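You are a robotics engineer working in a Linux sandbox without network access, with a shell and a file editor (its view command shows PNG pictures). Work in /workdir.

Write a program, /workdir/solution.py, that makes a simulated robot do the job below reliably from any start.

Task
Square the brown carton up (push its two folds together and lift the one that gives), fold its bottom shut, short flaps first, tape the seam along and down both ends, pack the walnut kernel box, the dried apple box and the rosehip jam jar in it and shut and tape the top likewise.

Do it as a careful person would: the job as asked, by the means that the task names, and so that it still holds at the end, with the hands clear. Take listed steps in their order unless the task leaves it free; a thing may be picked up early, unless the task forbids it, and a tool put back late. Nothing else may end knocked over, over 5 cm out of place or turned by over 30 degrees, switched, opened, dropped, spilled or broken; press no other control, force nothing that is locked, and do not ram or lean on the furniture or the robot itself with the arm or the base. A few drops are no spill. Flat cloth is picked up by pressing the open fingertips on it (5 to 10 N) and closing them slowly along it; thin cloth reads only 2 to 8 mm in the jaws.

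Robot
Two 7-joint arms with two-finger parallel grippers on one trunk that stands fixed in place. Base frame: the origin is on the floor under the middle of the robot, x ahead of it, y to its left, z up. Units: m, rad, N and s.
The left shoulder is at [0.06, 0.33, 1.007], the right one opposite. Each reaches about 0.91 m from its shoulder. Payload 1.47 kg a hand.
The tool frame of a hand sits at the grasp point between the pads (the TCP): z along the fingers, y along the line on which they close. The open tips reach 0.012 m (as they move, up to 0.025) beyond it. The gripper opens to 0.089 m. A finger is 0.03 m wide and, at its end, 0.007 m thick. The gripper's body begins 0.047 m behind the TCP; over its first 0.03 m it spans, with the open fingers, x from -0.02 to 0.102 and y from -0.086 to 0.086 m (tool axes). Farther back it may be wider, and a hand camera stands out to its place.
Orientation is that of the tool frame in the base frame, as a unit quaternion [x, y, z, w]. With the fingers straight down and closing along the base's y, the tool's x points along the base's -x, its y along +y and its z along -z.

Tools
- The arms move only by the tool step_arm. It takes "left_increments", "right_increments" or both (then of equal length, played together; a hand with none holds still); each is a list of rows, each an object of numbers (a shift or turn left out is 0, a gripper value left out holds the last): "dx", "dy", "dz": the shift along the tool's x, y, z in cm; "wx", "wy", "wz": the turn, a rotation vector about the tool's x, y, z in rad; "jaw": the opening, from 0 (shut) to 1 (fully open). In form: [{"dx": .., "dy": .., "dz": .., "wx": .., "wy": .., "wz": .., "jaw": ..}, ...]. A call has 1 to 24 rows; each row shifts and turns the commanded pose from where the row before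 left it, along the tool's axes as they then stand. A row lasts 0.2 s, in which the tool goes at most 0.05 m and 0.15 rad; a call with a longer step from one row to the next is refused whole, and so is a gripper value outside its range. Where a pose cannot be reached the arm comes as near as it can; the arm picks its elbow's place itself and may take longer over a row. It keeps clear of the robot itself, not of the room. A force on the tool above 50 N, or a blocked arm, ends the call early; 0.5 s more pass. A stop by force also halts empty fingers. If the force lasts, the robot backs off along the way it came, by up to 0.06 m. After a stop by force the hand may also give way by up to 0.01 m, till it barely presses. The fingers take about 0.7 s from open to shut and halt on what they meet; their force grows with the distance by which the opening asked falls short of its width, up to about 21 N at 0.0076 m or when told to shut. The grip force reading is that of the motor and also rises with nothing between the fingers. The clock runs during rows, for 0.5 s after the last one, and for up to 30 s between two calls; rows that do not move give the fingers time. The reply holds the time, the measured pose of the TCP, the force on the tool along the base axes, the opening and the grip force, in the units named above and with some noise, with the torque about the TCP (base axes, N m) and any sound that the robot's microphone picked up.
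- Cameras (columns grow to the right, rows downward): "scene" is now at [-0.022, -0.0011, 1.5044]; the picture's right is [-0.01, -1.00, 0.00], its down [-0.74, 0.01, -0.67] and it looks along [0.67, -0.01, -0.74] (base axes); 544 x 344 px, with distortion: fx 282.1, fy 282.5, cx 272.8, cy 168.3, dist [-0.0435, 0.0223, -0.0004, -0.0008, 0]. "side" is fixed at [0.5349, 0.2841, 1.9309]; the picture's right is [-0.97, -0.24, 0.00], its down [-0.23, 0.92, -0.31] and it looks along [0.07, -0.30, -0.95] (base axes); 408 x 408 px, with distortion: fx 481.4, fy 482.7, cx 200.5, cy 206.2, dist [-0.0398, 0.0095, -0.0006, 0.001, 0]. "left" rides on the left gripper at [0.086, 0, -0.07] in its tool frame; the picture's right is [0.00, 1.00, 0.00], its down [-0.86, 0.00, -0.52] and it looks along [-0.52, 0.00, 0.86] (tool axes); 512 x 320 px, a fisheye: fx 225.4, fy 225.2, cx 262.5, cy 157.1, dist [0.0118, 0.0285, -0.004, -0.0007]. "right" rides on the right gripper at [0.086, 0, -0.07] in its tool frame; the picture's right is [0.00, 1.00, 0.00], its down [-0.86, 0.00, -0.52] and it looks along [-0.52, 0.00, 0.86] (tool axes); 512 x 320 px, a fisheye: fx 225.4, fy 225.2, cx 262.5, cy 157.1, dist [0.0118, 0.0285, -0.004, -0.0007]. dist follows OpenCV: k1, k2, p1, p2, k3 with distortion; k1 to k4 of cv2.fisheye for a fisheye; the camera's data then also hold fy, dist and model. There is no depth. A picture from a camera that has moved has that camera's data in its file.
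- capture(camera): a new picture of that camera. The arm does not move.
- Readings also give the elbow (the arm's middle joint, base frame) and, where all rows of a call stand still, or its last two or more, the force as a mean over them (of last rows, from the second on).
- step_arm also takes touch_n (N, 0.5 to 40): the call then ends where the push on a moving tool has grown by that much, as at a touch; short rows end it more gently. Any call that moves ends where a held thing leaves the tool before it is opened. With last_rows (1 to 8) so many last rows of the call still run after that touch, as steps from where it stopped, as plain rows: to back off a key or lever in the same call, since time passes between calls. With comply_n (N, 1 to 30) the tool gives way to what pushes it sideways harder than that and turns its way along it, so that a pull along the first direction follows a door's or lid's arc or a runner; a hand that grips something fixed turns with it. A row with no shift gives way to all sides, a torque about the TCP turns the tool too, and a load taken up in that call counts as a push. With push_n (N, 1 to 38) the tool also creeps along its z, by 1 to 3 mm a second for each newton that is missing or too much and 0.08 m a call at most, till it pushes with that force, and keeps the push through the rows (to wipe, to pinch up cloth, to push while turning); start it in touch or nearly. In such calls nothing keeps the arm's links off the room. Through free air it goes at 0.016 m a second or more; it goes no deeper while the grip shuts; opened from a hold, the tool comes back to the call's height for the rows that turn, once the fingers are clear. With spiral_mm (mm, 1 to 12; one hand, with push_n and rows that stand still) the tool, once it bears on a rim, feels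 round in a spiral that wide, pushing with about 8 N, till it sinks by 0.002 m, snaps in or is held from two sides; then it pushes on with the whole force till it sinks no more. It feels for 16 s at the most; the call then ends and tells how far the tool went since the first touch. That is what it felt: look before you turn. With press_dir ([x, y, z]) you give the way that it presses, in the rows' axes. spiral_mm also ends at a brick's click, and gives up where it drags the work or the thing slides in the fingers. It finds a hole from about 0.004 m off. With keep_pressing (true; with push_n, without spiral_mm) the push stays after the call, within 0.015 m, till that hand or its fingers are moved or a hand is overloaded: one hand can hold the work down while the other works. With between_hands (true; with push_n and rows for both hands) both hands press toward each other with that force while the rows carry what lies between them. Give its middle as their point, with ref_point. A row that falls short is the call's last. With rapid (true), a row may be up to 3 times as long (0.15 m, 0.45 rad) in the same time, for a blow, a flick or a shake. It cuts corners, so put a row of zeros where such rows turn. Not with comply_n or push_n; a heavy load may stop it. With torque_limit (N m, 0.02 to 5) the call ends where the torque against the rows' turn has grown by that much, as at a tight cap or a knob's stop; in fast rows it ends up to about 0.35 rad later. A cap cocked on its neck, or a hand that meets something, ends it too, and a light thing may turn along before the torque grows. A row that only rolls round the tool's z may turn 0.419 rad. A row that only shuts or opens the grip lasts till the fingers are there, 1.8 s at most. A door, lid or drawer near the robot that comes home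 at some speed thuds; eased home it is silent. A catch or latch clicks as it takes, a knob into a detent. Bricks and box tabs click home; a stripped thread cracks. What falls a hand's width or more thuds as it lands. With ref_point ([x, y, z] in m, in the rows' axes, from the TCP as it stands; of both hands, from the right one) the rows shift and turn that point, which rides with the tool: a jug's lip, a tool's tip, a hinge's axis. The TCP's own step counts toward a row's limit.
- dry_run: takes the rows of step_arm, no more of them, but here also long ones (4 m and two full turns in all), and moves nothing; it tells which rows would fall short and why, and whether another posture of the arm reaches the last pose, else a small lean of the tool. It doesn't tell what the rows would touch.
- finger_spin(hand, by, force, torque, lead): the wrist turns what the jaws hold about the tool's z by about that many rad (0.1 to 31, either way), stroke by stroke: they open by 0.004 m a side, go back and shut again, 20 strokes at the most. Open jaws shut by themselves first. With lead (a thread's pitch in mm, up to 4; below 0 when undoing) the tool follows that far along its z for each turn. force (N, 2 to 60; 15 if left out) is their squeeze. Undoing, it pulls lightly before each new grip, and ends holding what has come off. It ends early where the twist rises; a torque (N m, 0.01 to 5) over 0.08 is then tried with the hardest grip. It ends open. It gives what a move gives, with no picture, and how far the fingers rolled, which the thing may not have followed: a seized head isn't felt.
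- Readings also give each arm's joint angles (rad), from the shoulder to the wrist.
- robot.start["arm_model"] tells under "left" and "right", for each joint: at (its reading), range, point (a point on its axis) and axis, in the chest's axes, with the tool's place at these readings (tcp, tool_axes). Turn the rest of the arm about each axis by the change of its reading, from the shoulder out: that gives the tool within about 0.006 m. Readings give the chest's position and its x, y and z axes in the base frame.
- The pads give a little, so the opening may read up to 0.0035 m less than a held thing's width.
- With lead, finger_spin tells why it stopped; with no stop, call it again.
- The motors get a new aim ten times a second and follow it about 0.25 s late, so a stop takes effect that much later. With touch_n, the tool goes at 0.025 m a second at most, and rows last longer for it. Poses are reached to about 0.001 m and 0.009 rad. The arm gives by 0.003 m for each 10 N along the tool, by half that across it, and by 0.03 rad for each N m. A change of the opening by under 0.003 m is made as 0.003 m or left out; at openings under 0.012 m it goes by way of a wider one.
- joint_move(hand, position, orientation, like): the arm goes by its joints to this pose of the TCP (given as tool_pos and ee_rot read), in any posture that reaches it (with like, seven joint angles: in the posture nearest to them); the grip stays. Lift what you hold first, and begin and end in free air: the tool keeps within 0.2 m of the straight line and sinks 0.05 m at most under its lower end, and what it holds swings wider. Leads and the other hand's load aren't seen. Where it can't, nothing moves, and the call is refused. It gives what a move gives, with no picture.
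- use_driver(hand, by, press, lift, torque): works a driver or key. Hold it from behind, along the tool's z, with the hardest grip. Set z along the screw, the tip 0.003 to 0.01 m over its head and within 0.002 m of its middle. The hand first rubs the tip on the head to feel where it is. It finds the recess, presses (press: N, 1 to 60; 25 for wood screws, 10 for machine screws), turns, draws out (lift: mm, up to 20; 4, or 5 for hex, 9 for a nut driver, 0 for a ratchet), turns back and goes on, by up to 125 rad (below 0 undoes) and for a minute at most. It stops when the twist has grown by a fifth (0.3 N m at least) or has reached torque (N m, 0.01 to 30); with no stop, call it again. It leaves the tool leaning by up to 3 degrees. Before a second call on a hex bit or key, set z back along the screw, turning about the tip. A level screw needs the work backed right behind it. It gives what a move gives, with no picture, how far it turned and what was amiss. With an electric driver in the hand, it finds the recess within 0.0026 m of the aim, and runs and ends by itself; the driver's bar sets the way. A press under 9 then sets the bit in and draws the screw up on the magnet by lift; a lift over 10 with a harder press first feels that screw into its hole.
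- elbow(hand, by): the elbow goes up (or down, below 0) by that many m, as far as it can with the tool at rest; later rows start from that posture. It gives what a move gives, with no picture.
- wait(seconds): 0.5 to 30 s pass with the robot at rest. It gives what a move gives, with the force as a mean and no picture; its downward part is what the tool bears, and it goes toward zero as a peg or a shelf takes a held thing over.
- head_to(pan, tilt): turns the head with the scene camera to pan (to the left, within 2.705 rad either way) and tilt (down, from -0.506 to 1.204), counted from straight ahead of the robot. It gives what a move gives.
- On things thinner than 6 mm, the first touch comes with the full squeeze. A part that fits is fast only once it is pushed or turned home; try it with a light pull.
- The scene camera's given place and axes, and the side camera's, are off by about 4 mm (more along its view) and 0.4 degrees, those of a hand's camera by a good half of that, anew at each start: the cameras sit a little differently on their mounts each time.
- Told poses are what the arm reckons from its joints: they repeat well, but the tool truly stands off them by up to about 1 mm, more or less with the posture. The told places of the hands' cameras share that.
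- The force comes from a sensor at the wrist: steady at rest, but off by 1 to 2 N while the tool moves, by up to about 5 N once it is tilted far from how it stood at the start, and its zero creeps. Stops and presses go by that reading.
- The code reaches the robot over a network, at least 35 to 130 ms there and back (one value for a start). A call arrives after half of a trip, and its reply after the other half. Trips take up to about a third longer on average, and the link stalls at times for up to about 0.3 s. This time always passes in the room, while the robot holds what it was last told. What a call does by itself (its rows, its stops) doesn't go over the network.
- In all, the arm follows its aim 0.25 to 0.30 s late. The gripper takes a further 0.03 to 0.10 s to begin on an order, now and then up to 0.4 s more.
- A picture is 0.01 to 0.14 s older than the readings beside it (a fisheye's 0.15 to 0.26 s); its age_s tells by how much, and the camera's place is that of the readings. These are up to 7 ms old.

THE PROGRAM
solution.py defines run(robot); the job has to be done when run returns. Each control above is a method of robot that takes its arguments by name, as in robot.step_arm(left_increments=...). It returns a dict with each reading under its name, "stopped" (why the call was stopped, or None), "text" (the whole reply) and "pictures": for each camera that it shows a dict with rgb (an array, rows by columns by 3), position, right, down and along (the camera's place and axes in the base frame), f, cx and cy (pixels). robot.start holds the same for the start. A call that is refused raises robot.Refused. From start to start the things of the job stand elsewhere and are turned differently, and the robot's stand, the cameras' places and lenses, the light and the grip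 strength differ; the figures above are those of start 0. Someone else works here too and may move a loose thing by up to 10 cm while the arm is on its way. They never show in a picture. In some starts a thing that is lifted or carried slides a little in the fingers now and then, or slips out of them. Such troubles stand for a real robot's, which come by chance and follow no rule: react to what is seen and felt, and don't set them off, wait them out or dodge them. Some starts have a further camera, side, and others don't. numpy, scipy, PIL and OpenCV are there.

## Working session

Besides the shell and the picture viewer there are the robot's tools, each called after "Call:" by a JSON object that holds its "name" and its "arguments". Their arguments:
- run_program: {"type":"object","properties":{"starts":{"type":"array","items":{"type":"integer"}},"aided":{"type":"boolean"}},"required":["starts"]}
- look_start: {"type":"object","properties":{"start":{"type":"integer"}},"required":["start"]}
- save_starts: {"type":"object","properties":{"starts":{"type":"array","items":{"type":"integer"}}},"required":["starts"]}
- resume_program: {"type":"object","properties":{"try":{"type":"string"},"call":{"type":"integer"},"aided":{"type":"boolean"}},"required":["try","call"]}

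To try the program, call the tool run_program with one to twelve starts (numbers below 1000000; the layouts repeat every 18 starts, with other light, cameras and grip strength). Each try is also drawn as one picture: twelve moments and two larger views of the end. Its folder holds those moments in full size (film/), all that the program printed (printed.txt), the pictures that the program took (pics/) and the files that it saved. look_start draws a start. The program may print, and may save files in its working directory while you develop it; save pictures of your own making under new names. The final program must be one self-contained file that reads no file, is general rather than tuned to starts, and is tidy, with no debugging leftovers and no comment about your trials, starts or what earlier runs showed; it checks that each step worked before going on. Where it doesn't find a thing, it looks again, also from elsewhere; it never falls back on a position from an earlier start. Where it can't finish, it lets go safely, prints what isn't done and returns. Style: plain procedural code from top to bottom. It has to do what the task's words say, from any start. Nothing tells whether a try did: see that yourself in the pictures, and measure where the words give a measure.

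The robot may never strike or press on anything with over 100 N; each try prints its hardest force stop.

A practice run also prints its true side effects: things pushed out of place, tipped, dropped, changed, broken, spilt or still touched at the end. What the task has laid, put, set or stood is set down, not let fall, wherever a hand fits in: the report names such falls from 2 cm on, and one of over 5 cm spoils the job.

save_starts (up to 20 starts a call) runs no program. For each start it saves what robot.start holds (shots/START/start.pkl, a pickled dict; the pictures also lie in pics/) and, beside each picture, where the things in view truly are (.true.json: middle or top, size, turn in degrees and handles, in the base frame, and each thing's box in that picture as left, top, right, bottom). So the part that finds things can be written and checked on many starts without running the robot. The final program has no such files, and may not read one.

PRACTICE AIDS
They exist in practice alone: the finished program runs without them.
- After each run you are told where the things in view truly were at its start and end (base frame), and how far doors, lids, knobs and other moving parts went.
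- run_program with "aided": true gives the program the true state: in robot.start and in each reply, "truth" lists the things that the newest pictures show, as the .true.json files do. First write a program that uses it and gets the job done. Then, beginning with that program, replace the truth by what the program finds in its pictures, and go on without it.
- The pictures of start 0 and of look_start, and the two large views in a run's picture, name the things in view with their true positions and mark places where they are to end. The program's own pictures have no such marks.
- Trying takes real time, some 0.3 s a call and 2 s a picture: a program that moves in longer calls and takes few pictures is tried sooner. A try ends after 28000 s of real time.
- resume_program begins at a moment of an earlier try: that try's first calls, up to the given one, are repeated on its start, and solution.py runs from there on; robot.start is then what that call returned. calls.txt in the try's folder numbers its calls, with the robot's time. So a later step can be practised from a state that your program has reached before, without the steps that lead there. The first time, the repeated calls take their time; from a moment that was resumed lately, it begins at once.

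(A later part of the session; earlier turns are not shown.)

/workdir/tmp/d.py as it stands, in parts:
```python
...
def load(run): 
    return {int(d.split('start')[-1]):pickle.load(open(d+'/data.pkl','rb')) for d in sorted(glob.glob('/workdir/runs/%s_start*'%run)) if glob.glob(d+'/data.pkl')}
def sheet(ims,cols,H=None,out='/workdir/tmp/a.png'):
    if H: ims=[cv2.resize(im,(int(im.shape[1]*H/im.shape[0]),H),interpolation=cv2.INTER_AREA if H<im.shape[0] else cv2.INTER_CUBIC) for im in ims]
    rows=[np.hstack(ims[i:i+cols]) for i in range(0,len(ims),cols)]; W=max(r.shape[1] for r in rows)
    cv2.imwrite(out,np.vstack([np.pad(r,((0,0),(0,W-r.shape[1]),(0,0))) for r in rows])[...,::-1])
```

```bash
cd /workdir; sed -n 293,310p src/c_job.py; cat src/b_see.py
```

```text
        tilt, slide = gun_in_hand() - seated + (GUN_TILT, 0)
        if 3 < tilt < 17:
            return ROLLER + slide * X, tilt
        go('right', [hanging(heading, 0.1, tilt), hanging(heading, 0.025 + slide, tilt)], step=0.025, rest=2)
        if not feel('right', -0.04 * Z):
            raise GiveUp('the tape gun did not meet the table')
        position, rotation = shifted(aim['right'], -0.002 * Z)
        go('right', [(position, rotation), (position, rotation @ turn(Y, 2 - tilt))], swing=0.05, rest=3)
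        quiet('seat', force_on('right'))
        go('right', [hanging(heading, height, GUN_TILT) for height in (0.03, 0.1, 0.17)], step=0.025)
    raise GiveUp('the tape gun does not sit right in the hand')


def rolling(top, heading, roller, tilt, along, height, facing, slope, force):
    """The pose that presses the roller on the carton's outline with a force.

    The outline faces 0 on the right wall, 90 on top and 180 on the left wall. The slope is that of the handle.
    """


# ---------------------------------------------------------------- pictures

def project(picture, points):
    """The pixels at which points show."""
    x, y, z = [(points - picture['position']) @ picture[axis] for axis in ('right', 'down', 'along')]
    k = picture['dist']
    if picture['model'] == 'fisheye':
        across = np.hypot(x, y) + 1e-9
        angle = np.arctan2(across, z)
        scale = angle * np.polyval([k[3], k[2], k[1], k[0], 1], angle ** 2) / across
    else:
        z = np.maximum(z, 1e-3)
        scale = np.polyval([k[1], k[0], 1], (x * x + y * y) / (z * z)) / z
    return np.stack([picture['cx'] + picture['f'] * x * scale, picture['cy'] + picture['fy'] * y * scale], -1)


def edge_maps(log):
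    """For each of twelve directions, how clearly a step of colour or a thin line runs that way through each pixel.

    Card and wood differ mostly in tint, so that counts most.
    """
    colours = log @ np.array([[2, 2, 2], [-17, 30, -13], [5, 0, -5]], np.float32).T
    columns, rows = np.meshgrid(np.arange(-9, 10), np.arange(-9, 10))
    maps = []
    for angle in range(0, 180, 15):
        along, across = columns * cos(angle) + rows * sin(angle), (rows * cos(angle) - columns * sin(angle)) / 1.5
        bell = np.exp(-(along / 4) ** 2 / 2 - across ** 2 / 2)
        step, line = across * bell, (across ** 2 - np.average(across ** 2, weights=bell)) * bell
        maps.append(np.sqrt(sum((cv2.filter2D(colours, -1, 2 * kernel / np.abs(kernel).sum()) ** 2).sum(-1)
                                for kernel in (step, 1.3 * line))))
    maps = np.dstack(maps)
    nearby = cv2.blur(cv2.dilate(maps.max(-1), np.ones((7, 7))), (7, 7))
    return (maps - maps.mean(-1, keepdims=True)) / (0.6 + 0.6 * nearby[..., None])


def clear_view(picture, pose, width):
    """Which pixels of a hand's camera are not taken up by its fingers, its body or the lens's rim."""
    clear = np.zeros(picture['rgb'].shape[:2], np.uint8)
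    cv2.circle(clear, (round(picture['cx']), round(picture['cy'])), round(1.1 * picture['f']), 1, -1)
    end = tip_reach(width)
    for side in (1, -1):
        for near, far, inner, outer, half in ((end - 0.04, end, width / 2, width / 2 + 0.011, 0.015),
                                              (-0.045, end - 0.04, width / 2, 0.03 + 0.5 * width, 0.018),
                                              (-0.07, -0.047, 0, 0.05 + 0.42 * width, 0.022)):
            corners = vec(*[(x, side * y, z) for x in (-half, half) for y in (inner, outer) for z in (near, far)])
            pixels = project(picture, pose[0] + corners @ pose[1].T)
            cv2.fillConvexPoly(clear, cv2.convexHull(np.round(pixels).astype(np.int32)), 0)
    return cv2.erode(clear, np.ones((9, 9))).astype(np.float32)


def prepared(picture, clear):
    """Adds the picture's edges and, for each of the known colours, how well each pixel matches it."""
    rgb = picture['rgb'].astype(np.float32)
    log = np.log(rgb + 0.05 * np.median(rgb) + 1)
    hue = cv2.GaussianBlur(log[..., :2] - log[..., 1:], (0, 0), 0.7)
    paint = np.dstack([np.exp(-(((hue - colour[:2]) / colour[2:]) ** 2).sum(-1) / 2) for colour in COLOURS.values()])
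    clear = clear[..., None]
    return dict(picture, clear=clear, edges=edge_maps(log) * clear, paint=paint.astype(np.float32) * clear)


def look(*cameras):
    """Fresh pictures from these cameras."""
    hands = {camera: aim[camera] for camera in cameras if camera in HANDS}
    if hands:
        move(**hands, rest=1)
    pictures = []
    for camera in cameras:
        picture = call('capture', camera=camera)['pictures'][camera]
        pictures.append(prepared(picture, clear_view(picture, pose_of(camera), reading(camera, 'width'))
                                 if camera in HANDS else np.ones(picture['rgb'].shape[:2], np.float32)))
    return pictures


def sample(maps, pixels, layers):
    """The values of a stack of maps at pixels, each from its own layer; 0 outside the picture."""
    height, width, depth = maps.shape
    corner = np.floor(pixels).astype(int)
    part = pixels - corner
    within = (corner >= 0).all(-1) & (corner < (width - 1, height - 1)).all(-1)
    index = np.where(within, (corner[..., 1] * width + corner[..., 0]) * depth + layers, 0)
    upper, lower = [maps.take(index + row) * (1 - part[..., 0]) + maps.take(index + row + depth) * part[..., 0]
                    for row in (0, width * depth)]
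    return within * (upper * (1 - part[..., 1]) + lower * part[..., 1])


# ---------------------------------------------------------------- shapes

def pieces(start, end):
    count = max(1, round(np.linalg.norm(end - start) / 0.012))
    points = np.linspace(start, end, count + 1)
    return list(zip(points[:-1], points[1:]))


def ring(middle, radius, count):
    around = np.linspace(0, 360, count + 1)
    return middle + radius * np.stack([cos(around), sin(around), 0 * around], -1)


def circle(middle, radius, count=24):
    points = ring(middle, radius, count)
    return list(zip(points[:-1], points[1:]))


def outline(panel):
    corner, a, b = panel
    return pieces(corner, corner + a) + pieces(corner + b, corner + a + b) \
        + pieces(corner, corner + b) + pieces(corner + a, corner + a + b)


def block(low, high):
    """The top and the four sides of a block, each as a corner and two sides."""
    x, y, z = np.diag(high - low)
    return [(low + z, x, y), (low, x, z), (low + y, x, z), (low, y, z), (low + x, y, z)]


def shape(panels, lines, spots=(), unlike=()):
    """A thing in its own frame: panels that hide what is behind them, short pieces of its edges,
    spots that have a colour and spots beside it that have not."""
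    return dict(panels=np.reshape(panels, (-1, 3, 3)), lines=np.reshape(lines, (-1, 2, 3)),
                spots=np.reshape([spot[0] for spot in [*spots, *unlike]], (-1, 3)),
                colours=np.array([list(COLOURS).index(spot[1]) for spot in [*spots, *unlike]], int),
                signs=np.r_[np.ones(len(spots)), -np.ones(len(unlike))])


def carton_panels(angle, upper, lower):
    """The walls and flaps of the upright carton, from the middle of its walls.

    The angle is that between two walls; upper holds the inward angles of the near, far, left and right flap.
    """
    span = WALL_SPAN * (X * sin(angle) - Y * cos(angle)) + 0.005 * X
    near_right = -span / 2 - (LENGTH + 0.002) / 2 * Y - HEIGHT / 2 * Z
    length = (LENGTH + 0.002) * Y
    walls = [(near_right, length), (near_right + span + length, -length), (near_right + length, span), (near_right + span, -span)]
    panels = []
    for i, ((corner, side), bend) in enumerate(zip(walls, upper)):
        inward, gap, inset = np.cross(unit(side), Z), 0.003 * unit(side), 0.004 * Z * (i > 1)
        panels += [(corner + inset, side, HEIGHT * Z - 2 * inset),
                   (corner + HEIGHT * Z - inset + gap, side - 2 * gap, FLAP * (Z * cos(bend) + inward * sin(bend)))]
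        if lower:
            panels.append((corner + inset + gap, side - 2 * gap, -FLAP * Z))
    return np.array(panels)


def carton_shape(panels):
    return shape(panels, [piece for panel in panels for piece in outline(panel)])


def standing_shape(height, flaps=(0, 0, 0, 0), angle=87):
    """The carton on the table with its upper creases at this height."""
    panels = carton_panels(angle, flaps, height > HEIGHT + FLAP / 2)
    panels[:, 0] += (height - HEIGHT / 2) * Z
    return carton_shape(panels)


def lying_shape(angle):
    """The carton lying on a long wall, from the middle of that wall."""
    panels = carton_panels(angle, (0, 0, 0, 0), True) @ turn(Y, -90).T
    panels[:, 0] += (WALL_SPAN * (Z * sin(angle) - Y * cos(angle)) + 0.009 * Z) / 2
    return carton_shape(panels)


def good_shape(name):
    length, width, height = GOODS[name]
    if length == width:
        lid = [(point, 'gold') for radius in (0.009, 0.02) for point in ring(height * Z, radius, 8)[1:]]
        jam = [(point, 'jam') for point in ring(0.03 * Z, width / 2, 8)[1:]]
        return shape(block(vec(-0.017, -0.017, 0), vec(0.017, 0.017, height - 0.002)), circle((height - 0.001) * Z, 0.025), lid + jam,
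                     [(point, 'gold') for point in ring(0.055 * Z, 0.042, 18)[1:]])
    colour = 'green' if 'walnut' in name else 'red'
    panels = block(vec(-length / 2, -width / 2, 0), vec(length / 2, width / 2, height))
    rim = [(vec(x * (length / 2 - 0.004), y * (width / 2 - 0.004), height), colour)
           for x in (-1, -0.5, 0, 0.5, 1) for y in (-1, 0, 1) if abs(x) == 1 or y]
    return shape(panels, [piece for panel in panels for piece in outline(panel)],
                 rim + [(corner + i * a + j * b, colour) for corner, a, b in panels[1:] for i in (0.15, 0.85) for j in (0.15, 0.85)])


def gun_shape():
    """The tape gun as it lies, from its grasp point."""
    hub, handle = HUB * (1, -1, -1), block(vec(-0.105, -0.011, -0.016), vec(0.021, 0.011, 0.012))[0]
    return shape([], circle(hub, HUB_RADIUS) + circle(hub, 0.054) + outline(handle),
                 [(point, 'blue') for point in ring(hub, 0.026, 8)[1:]] + [(point, 'orange') for point in ring(hub, 0.046, 8)[1:]]
                 + [(vec(x, 0, 0.012), 'blue') for x in np.linspace(-0.095, 0.01, 12)])


# ---------------------------------------------------------------- finding things

def unhidden(points, panels, eye):
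    """Which points no panel hides from an eye."""
    clear = np.ones(len(points), bool)
    for corner, a, b in panels:
        basis = np.linalg.inv(np.column_stack([a, b, unit(np.cross(a, b))]))
        origin, ends = basis @ (eye - corner), (points - corner) @ basis.T
        through = (origin[2] * ends[:, 2] < 0) & (np.abs(ends[:, 2]) > 0.001)
        hits = origin + (ends - origin) * (origin[2] / (origin[2] - ends[:, 2] + 1e-12))[:, None]
        clear &= ~(through & (hits[:, :2] > 0).all(1) & (hits[:, :2] < 1).all(1))
    return clear


def search(score, start, spans, steps, rounds):
    """The values near start with the best score, from ever finer grids round the best ones so far.

    The score is asked for many rows of values at once, and for the number of the round.
    """
    def grid(spans, steps):
        ranges = [np.arange(-round(span / step), round(span / step) + 1) * step for span, step in zip(spans, steps)]
        return np.stack(np.meshgrid(*ranges), -1).reshape(-1, len(start))

    steps = np.array(steps, float)
    rows = start + grid(spans, steps)
    for level in range(rounds):
        scores = np.concatenate([score(rows[i:i + 1000], level) for i in range(0, len(rows), 1000)])
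        best = rows[np.argsort(-scores)[:60 // (level + 1)]]
        steps = steps / 2
        rows = np.unique((best[:, None] + grid(np.minimum(spans, steps), steps)).reshape(-1, len(start)).round(6), axis=0)
    return best[0]


def drawn(picture, lines):
    """The middles of short lines in a picture, and the numbers of their directions."""
    ends = project(picture, lines)
    way = ends[..., 1, :] - ends[..., 0, :]
    return ends.mean(-2), np.round(np.arctan2(way[..., 1], way[..., 0]) / np.radians(15)).astype(int) % 12


def visible_parts(thing, picture, pose):
    """The pieces of edge that a picture would show of a thing in a pose, none twice, and its spots, their colours and weights."""
    eye = pose[1].T @ (picture['position'] - pose[0])
    lines = thing['lines'][unhidden(thing['lines'].mean(1), thing['panels'], eye)]
    middles, directions = drawn(picture, pose[0] + lines @ pose[1].T)
    same = (np.linalg.norm(middles[:, None] - middles, axis=-1) < picture['f'] / 70) & (np.abs(wrap(directions[:, None] - directions, 12)) < 2)
    kept = []
    for i in range(len(lines)):
        if not same[i, kept].any():
            kept.append(i)
    shown = unhidden(thing['spots'], thing['panels'], eye)
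    signs = thing['signs'][shown]
    return lines[kept], thing['spots'][shown], thing['colours'][shown], signs / max(1, (signs > 0).sum())


def agreement(thing, pictures, poses, guess, step):
    """A function that tells how well the pictures show a thing, for rows of values that poses turns into its poses."""
    pose = [part[0] for part in poses(np.array([guess]))]
    parts = [visible_parts(thing, picture, pose) for picture in pictures]
    blurred = {}

    def score(rows, level):
        positions, rotations = poses(rows)
        total = 0
        for i, (picture, (lines, spots, colours, weights)) in enumerate(zip(pictures, parts)):
            if (i, level) not in blurred:
                distance = np.linalg.norm(pose[0] + lines.mean(1) @ pose[1].T - picture['position'], axis=1).mean()
                spread = max(0.3, 0.5 * step * picture['f'] / distance / 2 ** level)
                edges, paint = [cv2.GaussianBlur(picture[key], (0, 0), spread) for key in ('edges', 'paint')]
                blurred[i, level] = edges * np.hypot(1, spread / 2), paint
            edges, paint = blurred[i, level]
            ends, dots = [positions[:, None] + points.reshape(-1, 3) @ rotations.transpose(0, 2, 1) for points in (lines, spots)]
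            total = total + sample(edges, *drawn(picture, ends.reshape(len(rows), -1, 2, 3))).sum(1) \
                + len(lines) * sample(paint, project(picture, dots), colours) @ weights
        return total

    return score


def quality(thing, pictures, pose):
    """How clearly the pictures show a thing in a pose: its edges count up to about 0.7, its colours up to 1."""
    edges, paint = np.zeros(2), np.zeros(2)
    for picture in pictures:
        lines, spots, colours, weights = visible_parts(thing, picture, pose)
        middles, directions = drawn(picture, pose[0] + lines @ pose[1].T)
        dots = project(picture, pose[0] + spots @ pose[1].T)
        edges += sample(picture['edges'], middles, directions).sum(), sample(picture['clear'], middles, 0).sum()
        paint += sample(picture['paint'], dots, colours) @ weights, sample(picture['clear'], dots, 0) @ (weights * (weights > 0))
    return edges[0] / max(edges[1], 0.1 * len(thing['lines']), 15) + paint[0] / max(paint[1], 0.5)


def fit(thing, pictures, place, heading, reach, swing):
    """The place and heading near these at which a thing fits the pictures best, and how well it fits there."""
    def poses(rows):
        rotations = Rotation.from_rotvec(np.outer(rows[:, 2], Z), degrees=True).as_matrix()
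        return np.c_[rows[:, :2], np.full(len(rows), place[2])], rotations

    size = np.linalg.norm(thing['lines'][..., :2], axis=-1).mean()

    def refined(start, reach, swing, step):
        score = agreement(thing, pictures, poses, start, step)
        return search(score, start, (*np.broadcast_to(reach, 2), swing), (step, step, np.degrees(step / size)), 4)

    fits = []
    for scope in ((0.024, min(swing, 10), 0.008), (reach, swing, 0.012))[:1 + (np.max(reach) > 0.03)]:
        x, y, angle = refined(refined(vec(place[0], place[1], heading), *scope), 0.008, min(swing, 0.4 / size), 0.004)
        fits.append((vec(x, y, place[2]), angle, quality(thing, pictures, (vec(x, y, place[2]), turn(Z, angle)))))
    return fits[-1] if fits[-1][2] > 1.1 * fits[0][2] else fits[0]


def sight(name, thing, pictures, reach=0.12, swing=30):
    """Looks for a thing round where it was seen last. True if it shows; its place is then noted."""
    place, heading, clarity = fit(thing, pictures, *seen[name], reach, swing * (name != 'rosehip jam jar'))
    if clarity > (0.2 if name == CARTON else 0.48):
        seen[name] = place, heading
        return True
    return False


def find(name, thing, hand):
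    """Looks at a thing with a hand's camera. If it does not show, searches with the head's camera and looks from elsewhere."""
    top = np.r_[thing['lines'].mean((0, 1))[:2], thing['lines'][..., 2].max()]
    for aside in (0, 0, 0.12, -0.12):
        view_from(hand, seen[name][0] + turn(Z, seen[name][1]) @ top + aside * Y, 0.36 if top[2] < 0.02 else 0.3)
        if sight(name, thing, look(hand), 0.12 + abs(aside), 40):
            return seen[name]
        park(hand)
        sight(name, thing, look('scene'), 0.3, 90 if name in GOODS else 45)
    raise GiveUp('the %s was not found' % name)


def confirm(name, thing, *cameras):
    """Looks again from close by, and tells the thing's place if it is still where the hand is heading."""
    place, heading = seen[name]
    if not sight(name, thing, look(*cameras)) or np.linalg.norm(seen[name][0] - place) > 0.018 or abs(seen[name][1] - heading) > 7:
        raise GiveUp('the %s is no longer where it was' % name)
    return seen[name]


def survey():
    """Takes the arms out of the way and looks over the table for everything."""
    for hand in HANDS:
        park(hand)
    call('head_to', pan=-0.2, tilt=0.85)
    pictures = look('scene')
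    seen.update({CARTON: (vec(0.68, -0.2, TABLE), 0), GUN: (vec(0.68, -0.52, TABLE + 0.032), 0)})
    sight(CARTON, lying_shape(2), pictures, (0.15, 0.25), 40)
    sight(GUN, gun_shape(), pictures, (0.17, 0.25), 60)
    for name in GOODS:
        seen[name] = vec(0.73, 0.15, BOARD), 0
        if not sight(name, good_shape(name), pictures, (0.23, 0.3), 90):
            find(name, good_shape(name), 'left')
            park('left')


def gun_in_hand():
    """By its hub: the tilt of the fingers against the gun, and how far the gun has slid ahead in them."""
    pictures = look('right')
    position, rotation = pose_of('right')

    def poses(rows):
        tilted = rotation @ Rotation.from_rotvec(np.outer(-rows[:, 2], Y), degrees=True).as_matrix()
        return position + tilted[:, :, 0] * rows[:, :1] + tilted[:, :, 1] * rows[:, 1:2], tilted

    hub = shape([], circle(HUB, HUB_RADIUS, 60), [(point, colour) for radius, colour in ((0.031, 'blue'), (0.045, 'orange'))
                                                  for point in ring(HUB, radius, 12)[1:]],
                [(point, 'blue') for point in ring(HUB, 0.045, 24)[1:]])
    start = vec(0, 0, 20)
    best = search(agreement(hub, pictures, poses, start, 0.002), start, (0.02, 0.006, 36), (0.002, 0.002, 1.5), 4)
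    clarity = quality(hub, pictures, [part[0] for part in poses(best[None])])
    note('in hand', best, clarity)
    if clarity < 0.5:
        raise GiveUp('the tape gun is not in the hand')
    return vec(best[2], best[0])
```

```bash
cd /workdir; cat src/dbg.py src/t.py tr.sh b.sh tmp/v.py tmp/d.py tmp/ed.py; ls runs | tail -8; ls runs/063_start43
```

```text
# ================================================================ DEBUG
import pickle
np.set_printoptions(precision=4, suppress=True, linewidth=200)
TR = {}
def quiet(*a): note(*a, file=open('trace.txt', 'a'))
def note(*a, file=None):
    def f(x):
        if isinstance(x, (np.ndarray, list, tuple)): return '[' + ' '.join(f(y) for y in x) + ']'
        if isinstance(x, (float, np.floating)): return ('%.4f' if abs(x) < 0.1 else '%.3f' if abs(x) < 1.3 else '%.1f') % x
        return str(x)
    print('#%d' % link.get('n', 0), *[f(x) for x in a], file=file)
_call = call
def call(name, **k):
    import traceback
    r = _call(name, **k); link['n'] = link.get('n', 0) + 1
    who = '/'.join('%s:%d' % (f.name, f.lineno) for f in traceback.extract_stack()[:-1] if f.name not in ('call', 'move', 'go', 'shift', 'run', 'swing_to', 'feel', 'grip', 'rise', 'steady_force', 'press', 'enter', '<module>') and 'solution' in f.filename)[-60:]
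    known = ('time_s', 'left_', 'right_', 'chest', 'head', 'picture', 'scene', 'side', 'left', 'right:', 'truth')
    odd = [l[:170] for l in r['text'].split('\n') if l and (not l.startswith(known) or 'hand' in l[:12]) and 'heard: rip' not in l and 'heard: snap' not in l and 'allow a turn' not in l and 'as was asked' not in l]
    if name == 'joint_move' and abs(k['like'][1]) > 0.1 and np.abs(np.array(r[k['hand'] + '_joint angles']) - k['like']).max() > 0.15: quiet('POSTURE %s for %s' % (r[k['hand'] + '_joint angles'], np.round(k['like'], 2)))
    if name != 'capture':
        big = max(np.linalg.norm(r[h + '_wrist_force']) for h in HANDS)
        if odd or big > 22: note('!!', who, name, *odd, 'F', np.round(r['left_wrist_force']), np.round(r['right_wrist_force']))
        with open('trace.txt', 'a') as o:
            o.write('%d t%.0f %s | %s\n' % (link['n'], r['time_s'], who, ' | '.join('%s F%s w%.4f q%s' % (np.round(r[h + '_tool_pos'], 3).tolist(), r[h + '_wrist_force'], r[h + '_width'], np.round(r[h + '_joint angles'], 1).tolist()) for h in HANDS)))
    for t in r.get('truth', []) if name == 'capture' else []: TR[t['name']] = t
    return r
C = 'brown carton'
DATA = []
def callers():
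    import traceback
    return [f.name for f in traceback.extract_stack() if 'solution' in f.filename and f.name not in ('look', 'sight', 'callers', 'run', '<module>', 'attempt', 'whole_job', '<lambda>')]
_look = look
def look(*cams):
    TR.clear(); pics = _look(*cams)
    DATA.append(dict(tag='/'.join(callers()), n=link['n'], pics={c: {k: v for k, v in p.items() if k not in ('edges', 'paint', 'clear')} for c, p in zip(cams, pics)}, truth=dict(TR), seen=dict(seen), poses={h: pose_of(h) for h in HANDS}, widths={h: reading(h, 'width') for h in HANDS}))
    return pics
def true_place(name, thing):
    T = TR
    if name in GOODS and name in T: return np.array(T[name]['centre']), T[name]['yaw'], 180 if 'box' in name else 1e-6
    if name == GUN and 'blue tape gun' in T:
        g = T['blue tape gun']; u, v = axes(g['yaw']); return np.array(g['centre']) - 0.045 * u - 0.019 * v, g['yaw'], 360
    if name == CARTON and C in T:
        if T[C]['centre'][2] < 0.75: return np.array(T[C]['centre']), T[C]['yaw'] + 90, 180
        if C + ' back wall' in T: return (np.array(T[C]['centre']) + T[C + ' back wall']['centre']) / 2, T[C]['yaw'] + 90, 180
_fit, _sight = fit, sight
def fit(*a):
    link['fit'] = _fit(*a); return link['fit']
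def sight(name, thing, *a):
    before = seen[name]; ok = _sight(name, thing, *a); f = link['fit']; t = true_place(name, thing); e = np.zeros(3)
    if t: e = np.r_[1000 * np.array(axes(f[1])) @ (f[0] - t[0]), wrap(f[1] - t[1], t[2])]
    flaps = ' '.join('%s=%.0f' % (''.join(w[0] for w in n.split()[2:4]), t['now']) for n, t in sorted(TR.items()) if name == CARTON and ('flap' in n or 'left wall' in n) and abs(t['now']) > 2.5)
    moved = np.linalg.norm(f[0] - before[0])
    loud = not ok or (np.abs(e).max() > 9 or moved > 0.03) and 'survey' not in callers()
    (note if loud else quiet)('see' if ok else 'UNSEEN', '/'.join(callers()), name, '(%.3f %.3f %.0f) q%.2f moved %.0f' % (*f[0][:2], f[1], f[2], 1000 * moved), 'err %.0f %.0f %.1f' % tuple(e) if t else '', flaps)
    return ok
def begin(robot):
    link.update(robot=robot, reply=robot.start)
    read_arms(robot.start if 'arm_model' in robot.start else pickle.load(open('/workdir/shots/0/start.pkl', 'rb')))
    aim.update({hand: pose_of(hand) for hand in HANDS})
def guarded(f):
    def run(robot):
        begin(robot)
        try: f(robot); note('DONE')
        except GiveUp as e: note('GIVEUP', e)
        finally: pickle.dump(DATA, open('data.pkl', 'wb'))
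    return run
def resume(run, n):
    """What was seen up to call n of an earlier try."""
    D = [x for x in pickle.load(open('/workdir/runs/%s/data.pkl' % run, 'rb')) if x['n'] > n]
    seen.update(D[0]['seen'])
@guarded
def run(robot):
    whole_job()
# usage: tr.sh RUN from to [q]
f=$(ls -d /workdir/runs/$1_*)/trace.txt
if [ -n "$4" ]; then awk -v a=$2 -v b=$3 '{n=$1; sub("#","",n)} n+0>=a&&n+0<=b' $f; else awk -v a=$2 -v b=$3 '{n=$1; sub("#","",n)} n+0>=a&&n+0<=b' $f | sed 's/ q\[[^]]*\]//g'; fi | sed 's/, / /g; s/\b0\./\./g'
cd /workdir; cat src/a_core.py src/b_see.py src/c_job.py src/dbg.py src/t.py > solution.py 2>/dev/null; python3 -m py_compile solution.py
import sys,glob,cv2,numpy as np
# usage: v.py run  spec...   spec = cam[:index[:x0,y0,x1,y1]] ; height H
run=sorted(glob.glob('runs/%s_*'%sys.argv[1]))[0]; H=int(sys.argv[2]); cols=int(sys.argv[3]); ims=[]
for s in sys.argv[4:]:
    s=s.split(':'); fs=sorted(glob.glob(run+'/pics/*_%s.png'%s[0])) if s[0]!='film' else sorted(glob.glob(run+'/film/*.png'))
    idx=[-1] if len(s)<2 or s[1]=='' else (range(len(fs)) if s[1]=='all' else [int(i) for i in s[1].split(',')])
    for i in idx:
        f=fs[i]; im=cv2.imread(f)
        if len(s)>2: x0,y0,x1,y1=map(int,s[2].split(',')); im=im[y0:y1,x0:x1]
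        k=H/im.shape[0]; im=cv2.resize(im,(int(im.shape[1]*k),H),interpolation=cv2.INTER_CUBIC if k>1 else cv2.INTER_AREA)
        cv2.putText(im,f.split('/')[-1][:-4],(3,14),0,0.45,(0,255,255),1); ims.append(im)
rows=[np.hstack(ims[i:i+cols]) for i in range(0,len(ims),cols)]; W=max(r.shape[1] for r in rows)
cv2.imwrite('tmp/a.png',np.vstack([np.pad(r,((0,0),(0,W-r.shape[1]),(0,0))) for r in rows]))
import pickle,glob,cv2,numpy as np,sys
def load(run): 
    return {int(d.split('start')[-1]):pickle.load(open(d+'/data.pkl','rb')) for d in sorted(glob.glob('/workdir/runs/%s_start*'%run)) if glob.glob(d+'/data.pkl')}
def sheet(ims,cols,H=None,out='/workdir/tmp/a.png'):
    if H: ims=[cv2.resize(im,(int(im.shape[1]*H/im.shape[0]),H),interpolation=cv2.INTER_AREA if H<im.shape[0] else cv2.INTER_CUBIC) for im in ims]
    rows=[np.hstack(ims[i:i+cols]) for i in range(0,len(ims),cols)]; W=max(r.shape[1] for r in rows)
    cv2.imwrite(out,np.vstack([np.pad(r,((0,0),(0,W-r.shape[1]),(0,0))) for r in rows])[...,::-1])
def edit(p,*pairs):
    p='/workdir/src/'+p; s=open(p).read()
    for a,b in pairs:
        if isinstance(a,tuple): i=s.index(a[0]); a=s[i:s.index(a[1],i)] if a[1] else s[i:]
        assert a in s,a
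        s=s.replace(a,b)
    open(p,'w').write(s)
060_start39
061_start40
061_start41
061_start43
062_start43
062_start44
063_start43
063_start44
calls.txt
data.pkl
film
film.png
pics
printed.txt
solution.py
trace.txt
```

```bash
cd /workdir; cat runs/063_start43/printed.txt | tail -20; awk '{n=$1; sub("#","",n)} n+0>=228' runs/063_start43/trace.txt | sed 's/ q\[[^]]*\]//g; s/, / /g; s/\b0\./\./g' | cut -d'|' -f1,2 | cut -c1-170 | head -70
```

```text
#126 in hand [0.0000 0.0010 13.8] 1.5
#132 in hand [0.0120 0.0005 39.9] 1.7
#139 in hand [-0.0005 0.0020 13.2] 1.5
#238 pick walnut kernel box 14
#241 see pack_goods/fetch/pick_up/confirm walnut kernel box (0.781 0.174 -73) q1.28 moved 38 err -1 -2 0.4 
Trying again, because the walnut kernel box is no longer where it was.
#243 !! whole_job:1402/pack_goods:1387/attempt:424/withdraw:411 step_arm left hand out of reach, approached as far as the arm can: row 4 (row 4: the arm is stretched; short by 0.012 m and 0.0 rad) F [0.0000 -0.0000 0.0000] [-0.0000 -2.0 11.0]
#252 pick walnut kernel box 7
Trying again, because the walnut kernel box was missed.
#259 !! whole_job:1402/pack_goods:1387/attempt:424/withdraw:411 step_arm left hand out of reach, approached as far as the arm can: row 4 (row 4: the arm is stretched; short by 0.018 m and 0.0 rad) F [0.0000 0.0000 0.0000] [-1.000 -2.0 10.0]
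#259 GIVEUP the left hand cannot reach its place
228 t447 7/attempt:418/fetch:1377/pick_up:1322/find:746/view_from:436 | [.561 -.156 1.019] F[.5 -.2 .4] w0.0698 
229 t449 7/attempt:418/fetch:1377/pick_up:1322/find:746/view_from:436 | [.625 -.157 1.032] F[.0 -.2 .5] w0.0698 
230 t450 7/attempt:418/fetch:1377/pick_up:1322/find:746/view_from:436 | [.686 -.102 1.03] F[.4 -.7 .6] w0.0698 
231 t451 7/attempt:418/fetch:1377/pick_up:1322/find:746/view_from:436 | [.734 .016 1.014] F[.4 .1 .6] w0.0698 
232 t454 7/attempt:418/fetch:1377/pick_up:1322/find:746/view_from:436 | [.749 .181 .999] F[.7 .0 1.1] w0.0698 
233 t455 empt:418/fetch:1377/pick_up:1322/find:747/look:1440/look:503 | [.748 .183 .999] F[.3 .0 .1] w0.0698 
#234 see pack_goods/fetch/pick_up/find walnut kernel box (.819 .164 -79) q1.43 moved 9 err -2 3 -.8 
235 t461 job:1402/pack_goods:1387/attempt:418/fetch:1377/pick_up:1326 | [.758 .184 .995] F[.4 .1 .3] w0.0698 
236 t462 job:1402/pack_goods:1387/attempt:418/fetch:1377/pick_up:1326 | [.767 .183 .996] F[.6 .0 .7] w0.0698 
237 t464 job:1402/pack_goods:1387/attempt:418/fetch:1377/pick_up:1326 | [.776 .18 .998] F[.4 .3 .9] w0.0698 
238 t465 job:1402/pack_goods:1387/attempt:418/fetch:1377/pick_up:1326 | [.785 .173 1.002] F[.2 .2 .6] w0.0698 
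239 t467 job:1402/pack_goods:1387/attempt:418/fetch:1377/pick_up:1328 | [.812 .167 .854] F[.1 .4 .4] w0.0780 
240 t469 t:418/fetch:1377/pick_up:1329/confirm:757/look:1440/look:503 | [.812 .167 .854] F[.0 -.1 .1] w0.0780 
242 t472 whole_job:1402/pack_goods:1387/attempt:424/withdraw:410 | [.798 .174 .901] F[.2 .0 .3] w0.0780 
243 t474 whole_job:1402/pack_goods:1387/attempt:424/withdraw:411 | [.797 .173 1.028] F[.4 -.1 .4] w0.0780 
244 t476 7/attempt:418/fetch:1377/pick_up:1322/find:746/view_from:436 | [.791 .218 1.042] F[.0 .2 .3] w0.0780 
245 t477 7/attempt:418/fetch:1377/pick_up:1322/find:746/view_from:436 | [.774 .23 1.041] F[.3 .0 .4] w0.0780 
246 t479 7/attempt:418/fetch:1377/pick_up:1322/find:746/view_from:436 | [.75 .217 1.02] F[.2 -.1 .3] w0.0780 
247 t480 7/attempt:418/fetch:1377/pick_up:1322/find:746/view_from:436 | [.718 .188 .999] F[.1 .3 .4] w0.0780 
248 t481 empt:418/fetch:1377/pick_up:1322/find:747/look:1440/look:503 | [.718 .188 .999] F[.2 .2 .3] w0.0780 
#249 see pack_goods/fetch/pick_up/find walnut kernel box (.785 .177 -73) q1.39 moved 5 err -2 2 .4 
250 t485 job:1402/pack_goods:1387/attempt:418/fetch:1377/pick_up:1326 | [.733 .207 1.018] F[-.2 .2 .0] w0.0780 
251 t487 job:1402/pack_goods:1387/attempt:418/fetch:1377/pick_up:1326 | [.745 .208 1.026] F[.5 .2 .2] w0.0780 
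252 t488 job:1402/pack_goods:1387/attempt:418/fetch:1377/pick_up:1326 | [.754 .184 1.003] F[.4 .1 .4] w0.0780 
253 t490 job:1402/pack_goods:1387/attempt:418/fetch:1377/pick_up:1328 | [.782 .179 .855] F[.2 -.2 .1] w0.0780 
254 t491 t:418/fetch:1377/pick_up:1329/confirm:757/look:1440/look:503 | [.782 .179 .855] F[.1 -.3 .5] w0.0780 
#255 see pack_goods/fetch/pick_up/confirm walnut kernel box (.781 .175 -73) q1.33 moved 4 err -2 -2 -.3 
256 t495 job:1402/pack_goods:1387/attempt:418/fetch:1377/pick_up:1332 | [.779 .179 .802] F[-1.4 1.9 8.2] w0.0807 
257 t502 pack_goods:1387/attempt:418/fetch:1377/pick_up:1333/take:307 | [.784 .178 .812] F[1.7 1.5 16.9] w0.0308 
258 t503 whole_job:1402/pack_goods:1387/attempt:424/withdraw:410 | [.771 .182 .844] F[.1 .1 .7] w0.0308 
259 t504 whole_job:1402/pack_goods:1387/attempt:424/withdraw:411 | [.771 .182 .984] F[.4 .1 .1] w0.0308 
```

```bash
cd /workdir; cat > tmp/p.py <<'E'
import sys; sys.path.insert(0,'/workdir/tmp')
from d import *
# usage: p.py RUN START fromN toN H cols [tag]
D=load(sys.argv[1])[int(sys.argv[2])]; a,b,H,cols=map(int,sys.argv[3:7]); tag=sys.argv[7] if len(sys.argv)>7 else ''
ims=[]
for x in D:
    if a<=x['n']<=b and tag in x['tag']:
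        for c,p in x['pics'].items():
            im=p['rgb'].copy(); cv2.putText(im,'%d %s %s'%(x['n'],c,x['tag'][-34:]),(3,16),0,0.55,(255,255,0),1); ims.append(im)
sheet(ims,cols,H)
E
python3 tmp/p.py 063 43 228 400 260 3
```

```text
(no output)
```

View /workdir/tmp/a.png

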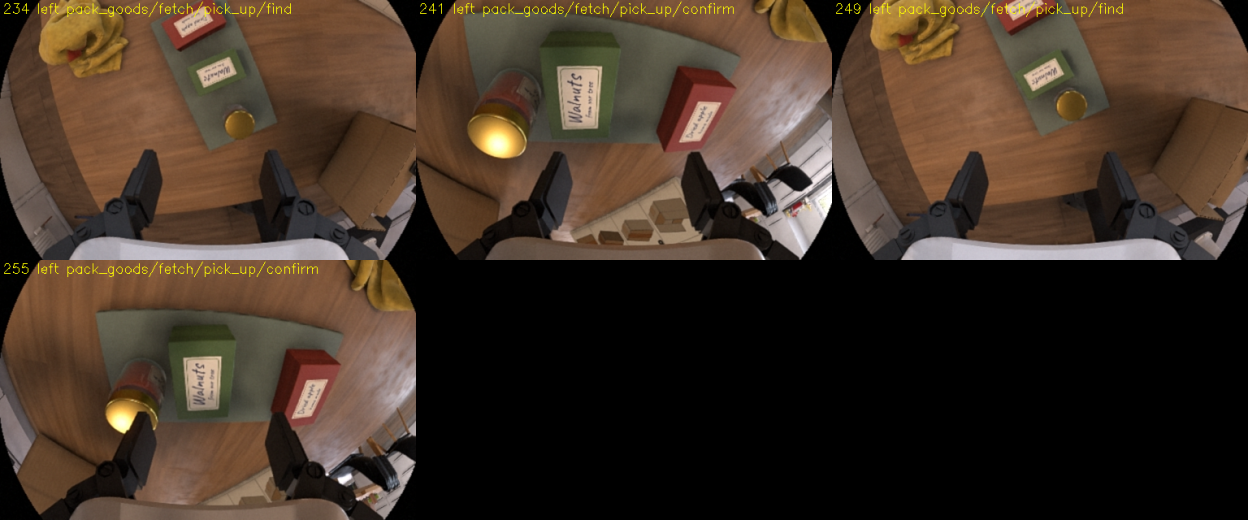

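```bash
cd /workdir; cat runs/063_start44/printed.txt | tail -12 | cut -c1-200; awk '{n=$1; sub("#","",n)} n+0>=228' runs/063_start44/trace.txt | sed 's/ q\[[^]]*\]//g; s/, / /g; s/\b0\./\./g' | cut -d'|' -f1,2 | cut -c1-170 | grep -v view_from | head -40; python3 tmp/p.py 063 44 228 400 260 3
```

```text
#99 !! whole_job:1399/shut_flaps:1047/fold_long_flaps:1020 step_arm F [-1.000 -2.0 30.0] [-0.0000 3.0 2.0]
#100 !! whole_job:1399/shut_flaps:1047/fold_long_flaps:1021 step_arm stopped in row 3 (right hand): the held thing left the tool; the commanded pose is now the measured one F [-4.0 0.0000 7.0] [0.0000
#127 in hand [0.0000 0.0008 10.8] 1.6
#134 in hand [0.0103 -0.0013 38.9] 1.7
#141 in hand [-0.0015 0.0005 9.1] 1.4
#237 pick walnut kernel box 0
Trying again, because the walnut kernel box was missed.
#244 !! whole_job:1402/pack_goods:1387/attempt:424/withdraw:411 step_arm left hand out of reach, approached as far as the arm can: row 3 (row 3: the arm is stretched; short by 0.03 m and 0.0 rad) F [-
#244 GIVEUP the left hand cannot reach its place
232 t464 empt:418/fetch:1377/pick_up:1322/find:747/look:1440/look:503 | [.678 .117 .999] F[-1.3 -.9 .3] w0.0697 
#233 see pack_goods/fetch/pick_up/find walnut kernel box (.708 .068 36) q1.55 moved 16 err -1 2 .6 
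234 t468 job:1402/pack_goods:1387/attempt:418/fetch:1377/pick_up:1326 | [.69 .126 1.015] F[-1.0 -.8 .1] w0.0697 
235 t469 job:1402/pack_goods:1387/attempt:418/fetch:1377/pick_up:1326 | [.695 .125 1.031] F[-.9 -.9 .1] w0.0697 
236 t470 job:1402/pack_goods:1387/attempt:418/fetch:1377/pick_up:1326 | [.693 .11 1.024] F[-.5 -1.0 .5] w0.0697 
237 t472 job:1402/pack_goods:1387/attempt:418/fetch:1377/pick_up:1326 | [.681 .079 1.004] F[-.1 -1.2 .2] w0.0697 
238 t474 job:1402/pack_goods:1387/attempt:418/fetch:1377/pick_up:1328 | [.708 .068 .856] F[-.4 -1.1 .0] w0.0775 
239 t476 t:418/fetch:1377/pick_up:1329/confirm:757/look:1440/look:503 | [.708 .068 .856] F[-.6 -1.0 .3] w0.0775 
#240 see pack_goods/fetch/pick_up/confirm walnut kernel box (.713 .069 35) q1.57 moved 5 err 3 0 -.1 
241 t480 job:1402/pack_goods:1387/attempt:418/fetch:1377/pick_up:1332 | [.712 .069 .804] F[-3.9 .0 11.9] w0.0796 
242 t486 pack_goods:1387/attempt:418/fetch:1377/pick_up:1333/take:307 | [.715 .067 .805] F[.3 -2.2 10.5] w0.0192 
243 t488 whole_job:1402/pack_goods:1387/attempt:424/withdraw:410 | [.712 .068 .845] F[-.4 -1.1 -.2] w0.0000 
244 t489 whole_job:1402/pack_goods:1387/attempt:424/withdraw:411 | [.712 .07 .933] F[-.1 -1.1 .1] w0.0000 
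```

View /workdir/tmp/a.png

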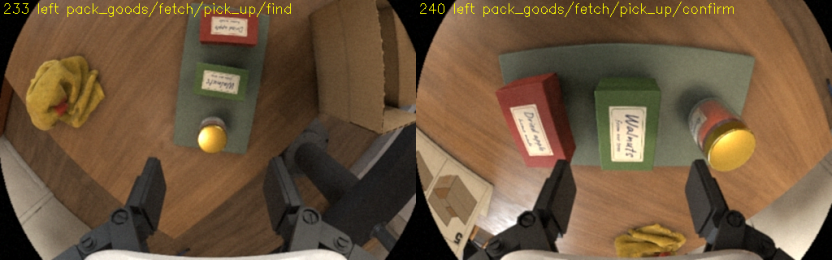

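```bash
cd /workdir; for s in 43 44; do grep -E 'fold_long|see shut_flaps' runs/063_start$s/trace.txt | sed 's/ q\[[^]]*\]//g; s/, / /g; s/\b0\./\./g; s/^\([0-9]*\) t[0-9]* .*fold_long_flaps/\1 /' | cut -c1-150; done; cat runs/063_start43/calls.txt | sed -n '222,228p' | cut -c1-100; grep -n "hold_open" runs/063_start43/trace.txt | tail -2 | cut -c1-80;  grep -n "hold_open" runs/063_start44/trace.txt | tail -1 | cut -c1-80
```

```text
#86 see shut_flaps/confirm carton (.611 -.203 53) q0.28 moved 5 err -2 -0 -1.1 lw=85
#93 see shut_flaps carton (.628 -.211 53) q0.24 moved 20 err 4 -0 .6 lb=52 lw=87 rb=50
94 :1013 | [.475 -.184 .963] F[.0 -.3 .6] w0.0402 | [.611 -.178 1.003] F[.1 .0 -.6] w0.0889
95 :1014 | [.519 -.218 .963] F[-.3 -.2 1.1] w0.0402 | [.611 -.178 1.003] F[.0 -.2 -.6] w0.0889
96 :1015/take:307 | [.519 -.218 .964] F[.2 -.5 .8] w0.0035 | [.611 -.178 1.003] F[.1 -.1 -.4] w0.0889
97 :1018 | [.501 -.209 .963] F[.7 -.2 .6] w0.0035 | [.611 -.178 1.003] F[.0 -.1 -.5] w0.0889
98 :1019 | [.501 -.21 .964] F[.3 -2.1 .7] w0.0035 | [.627 -.177 .92] F[.4 .0 4.7] w0.0901
99 :1020 | [.53 -.17 .934] F[1.0 -2.3 3.0] w0.0035 | [.627 -.176 .918] F[.5 1.1 2.9] w0.0897
100 :1021 | [.531 -.17 .934] F[.1 -1.0 4.1] w0.0035 | [.626 -.177 1.002] F[.2 .0 -.2] w0.0889
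101 :1022 | [.531 -.17 .934] F[.6 -.5 3.6] w0.0035 | [.671 -.12 .978] F[.0 -.1 -.2] w0.0000
102 :1023 | [.529 -.17 .933] F[-.6 -3.4 2.3] w0.0035 | [.624 -.185 .938] F[.8 2.2 3.9] w0.0000
103 :1024 | [.529 -.17 .933] F[-.5 -3.0 2.3] w0.0035 | [.624 -.185 .936] F[.8 2.0 3.7] w0.0000
104 :1025 | [.52 -.183 .952] F[-1.9 -1.4 2.3] w0.0035 | [.624 -.186 .935] F[1.1 1.4 3.1] w0.0000
105 :1026 | [.521 -.182 .952] F[.1 -.3 .7] w0.0218 | [.624 -.186 .935] F[.1 .8 3.4] w0.0000
106 :1027 | [.52 -.176 .977] F[.0 -.3 .5] w0.0218 | [.624 -.186 .935] F[-.1 .6 3.0] w0.0000
107 :1028 | [.52 -.176 .977] F[.2 -.4 .6] w0.0218 | [.624 -.186 .935] F[.1 .6 2.9] w0.0000
108 :1029 | [.541 -.151 .929] F[-3.0 .0 9.3] w0.0222 | [.623 -.186 .933] F[.3 .3 2.3] w0.0000
109 :1030 | [.541 -.151 .929] F[-3.9 .3 12.3] w0.0222 | [.623 -.186 .933] F[.7 .1 2.0] w0.0000
110 :1032 | [.541 -.151 .929] F[-3.4 1.2 12.3] w0.0222 | [.623 -.186 1.012] F[.2 -.1 -.6] w0.0000
111 :1033 | [.542 -.151 .929] F[-3.2 1.6 12.6] w0.0222 | [.572 -.286 1.093] F[-.3 -.1 -.2] w0.0000
#114 see shut_flaps carton (.608 -.200 53) q0.28 moved 2 err 0 0 -.2 bb=90 bt=3 fb=90 lb=90 lw=88 rb=90
#86 see shut_flaps/confirm carton (.607 -.199 53) q0.29 moved 1 err -2 2 -1.1 lw=84
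#93 see shut_flaps carton (.618 -.208 52) q0.27 moved 15 err -2 4 .1 lb=53 lw=87 rb=50
94 :1013 | [.465 -.18 .963] F[-3.1 .6 .3] w0.0400 | [.612 -.178 1.002] F[-.1 .0 .2] w0.0889
95 :1014 | [.508 -.213 .963] F[-3.2 .7 .3] w0.0400 | [.612 -.177 1.002] F[.0 .0 .1] w0.0889
96 :1015/take:307 | [.508 -.213 .963] F[-3.1 .3 .7] w0.0036 | [.612 -.177 1.002] F[-.1 .0 .1] w0.0889
97 :1018 | [.501 -.209 .963] F[-3.5 .5 .6] w0.0036 | [.612 -.177 1.002] F[-.1 .0 .1] w0.0889
98 :1019 | [.502 -.21 .963] F[-.7 -2.5 .4] w0.0036 | [.626 -.174 .922] F[-2.5 2.5 6.9] w0.0913
99 :1020 | [.532 -.172 .956] F[-1.4 -2.4 29.6] w0.0231 | [.625 -.175 .919] F[-.4 3.0 2.2] w0.0900
100 :1021 | [.532 -.171 .961] F[-3.5 .3 7.2] w0.0195 | [.627 -.177 .982] F[.0 .1 .0] w0.0889
101 :1021 | [.53 -.169 .933] F[-2.6 .3 7.2] w0.0039 | [.626 -.177 1.002] F[.6 -.1 -.4] w0.0889
102 :1022 | [.53 -.169 .933] F[-2.9 1.3 6.9] w0.0036 | [.671 -.12 .979] F[-.1 .2 -.4] w0.0000
103 :1023 | [.53 -.171 .933] F[-2.6 -1.1 6.3] w0.0036 | [.623 -.185 .938] F[.5 2.5 4.1] w0.0000
104 :1024 | [.53 -.171 .933] F[-3.0 -1.2 6.2] w0.0036 | [.623 -.185 .936] F[1.0 1.9 4.0] w0.0000
105 :1025 | [.519 -.184 .953] F[-5.2 1.6 6.5] w0.0036 | [.623 -.185 .936] F[.6 1.5 3.6] w0.0000
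106 :1026 | [.519 -.184 .953] F[-3.0 .6 .3] w0.0221 | [.623 -.186 .936] F[.3 1.2 3.6] w0.0000
107 :1027 | [.52 -.175 .972] F[-3.2 -.2 .4] w0.0221 | [.623 -.186 .935] F[.3 1.0 3.2] w0.0000
108 :1028 | [.52 -.175 .972] F[-2.9 .1 .3] w0.0221 | [.623 -.186 .935] F[.3 1.0 3.2] w0.0000
109 :1029 | [.541 -.151 .928] F[-6.7 1.5 13.2] w0.0221 | [.623 -.186 .932] F[.1 .0 -.1] w0.0000
110 :1032 | [.541 -.151 .928] F[-6.5 1.7 13.3] w0.0221 | [.622 -.186 1.013] F[.1 .0 -.6] w0.0000
111 :1033 | [.541 -.151 .928] F[-6.7 2.1 13.6] w0.0221 | [.573 -.286 1.093] F[.1 -.1 .1] w0.0000
#114 see shut_flaps carton (.609 -.203 51) q0.36 moved 3 err -1 4 .4 bb=90 bt=10 fb=90 lb=90 lw=88 rb=90
222 429.8 s capture
223 433.9 s step_arm
224 436.1 s step_arm
225 438.2 s step_arm
226 443.6 s step_arm
227 445.1 s step_arm
228 447.1 s joint_move
246:226 t444 402/pack_goods:1384/attempt:418/<lambda>:1384/hold_open:1279 | [0.4
247:227 t445 402/pack_goods:1384/attempt:418/<lambda>:1384/hold_open:1279 | [0.4
243:226 t455 402/pack_goods:1384/attempt:418/<lambda>:1384/hold_open:1279 | [0.4
```

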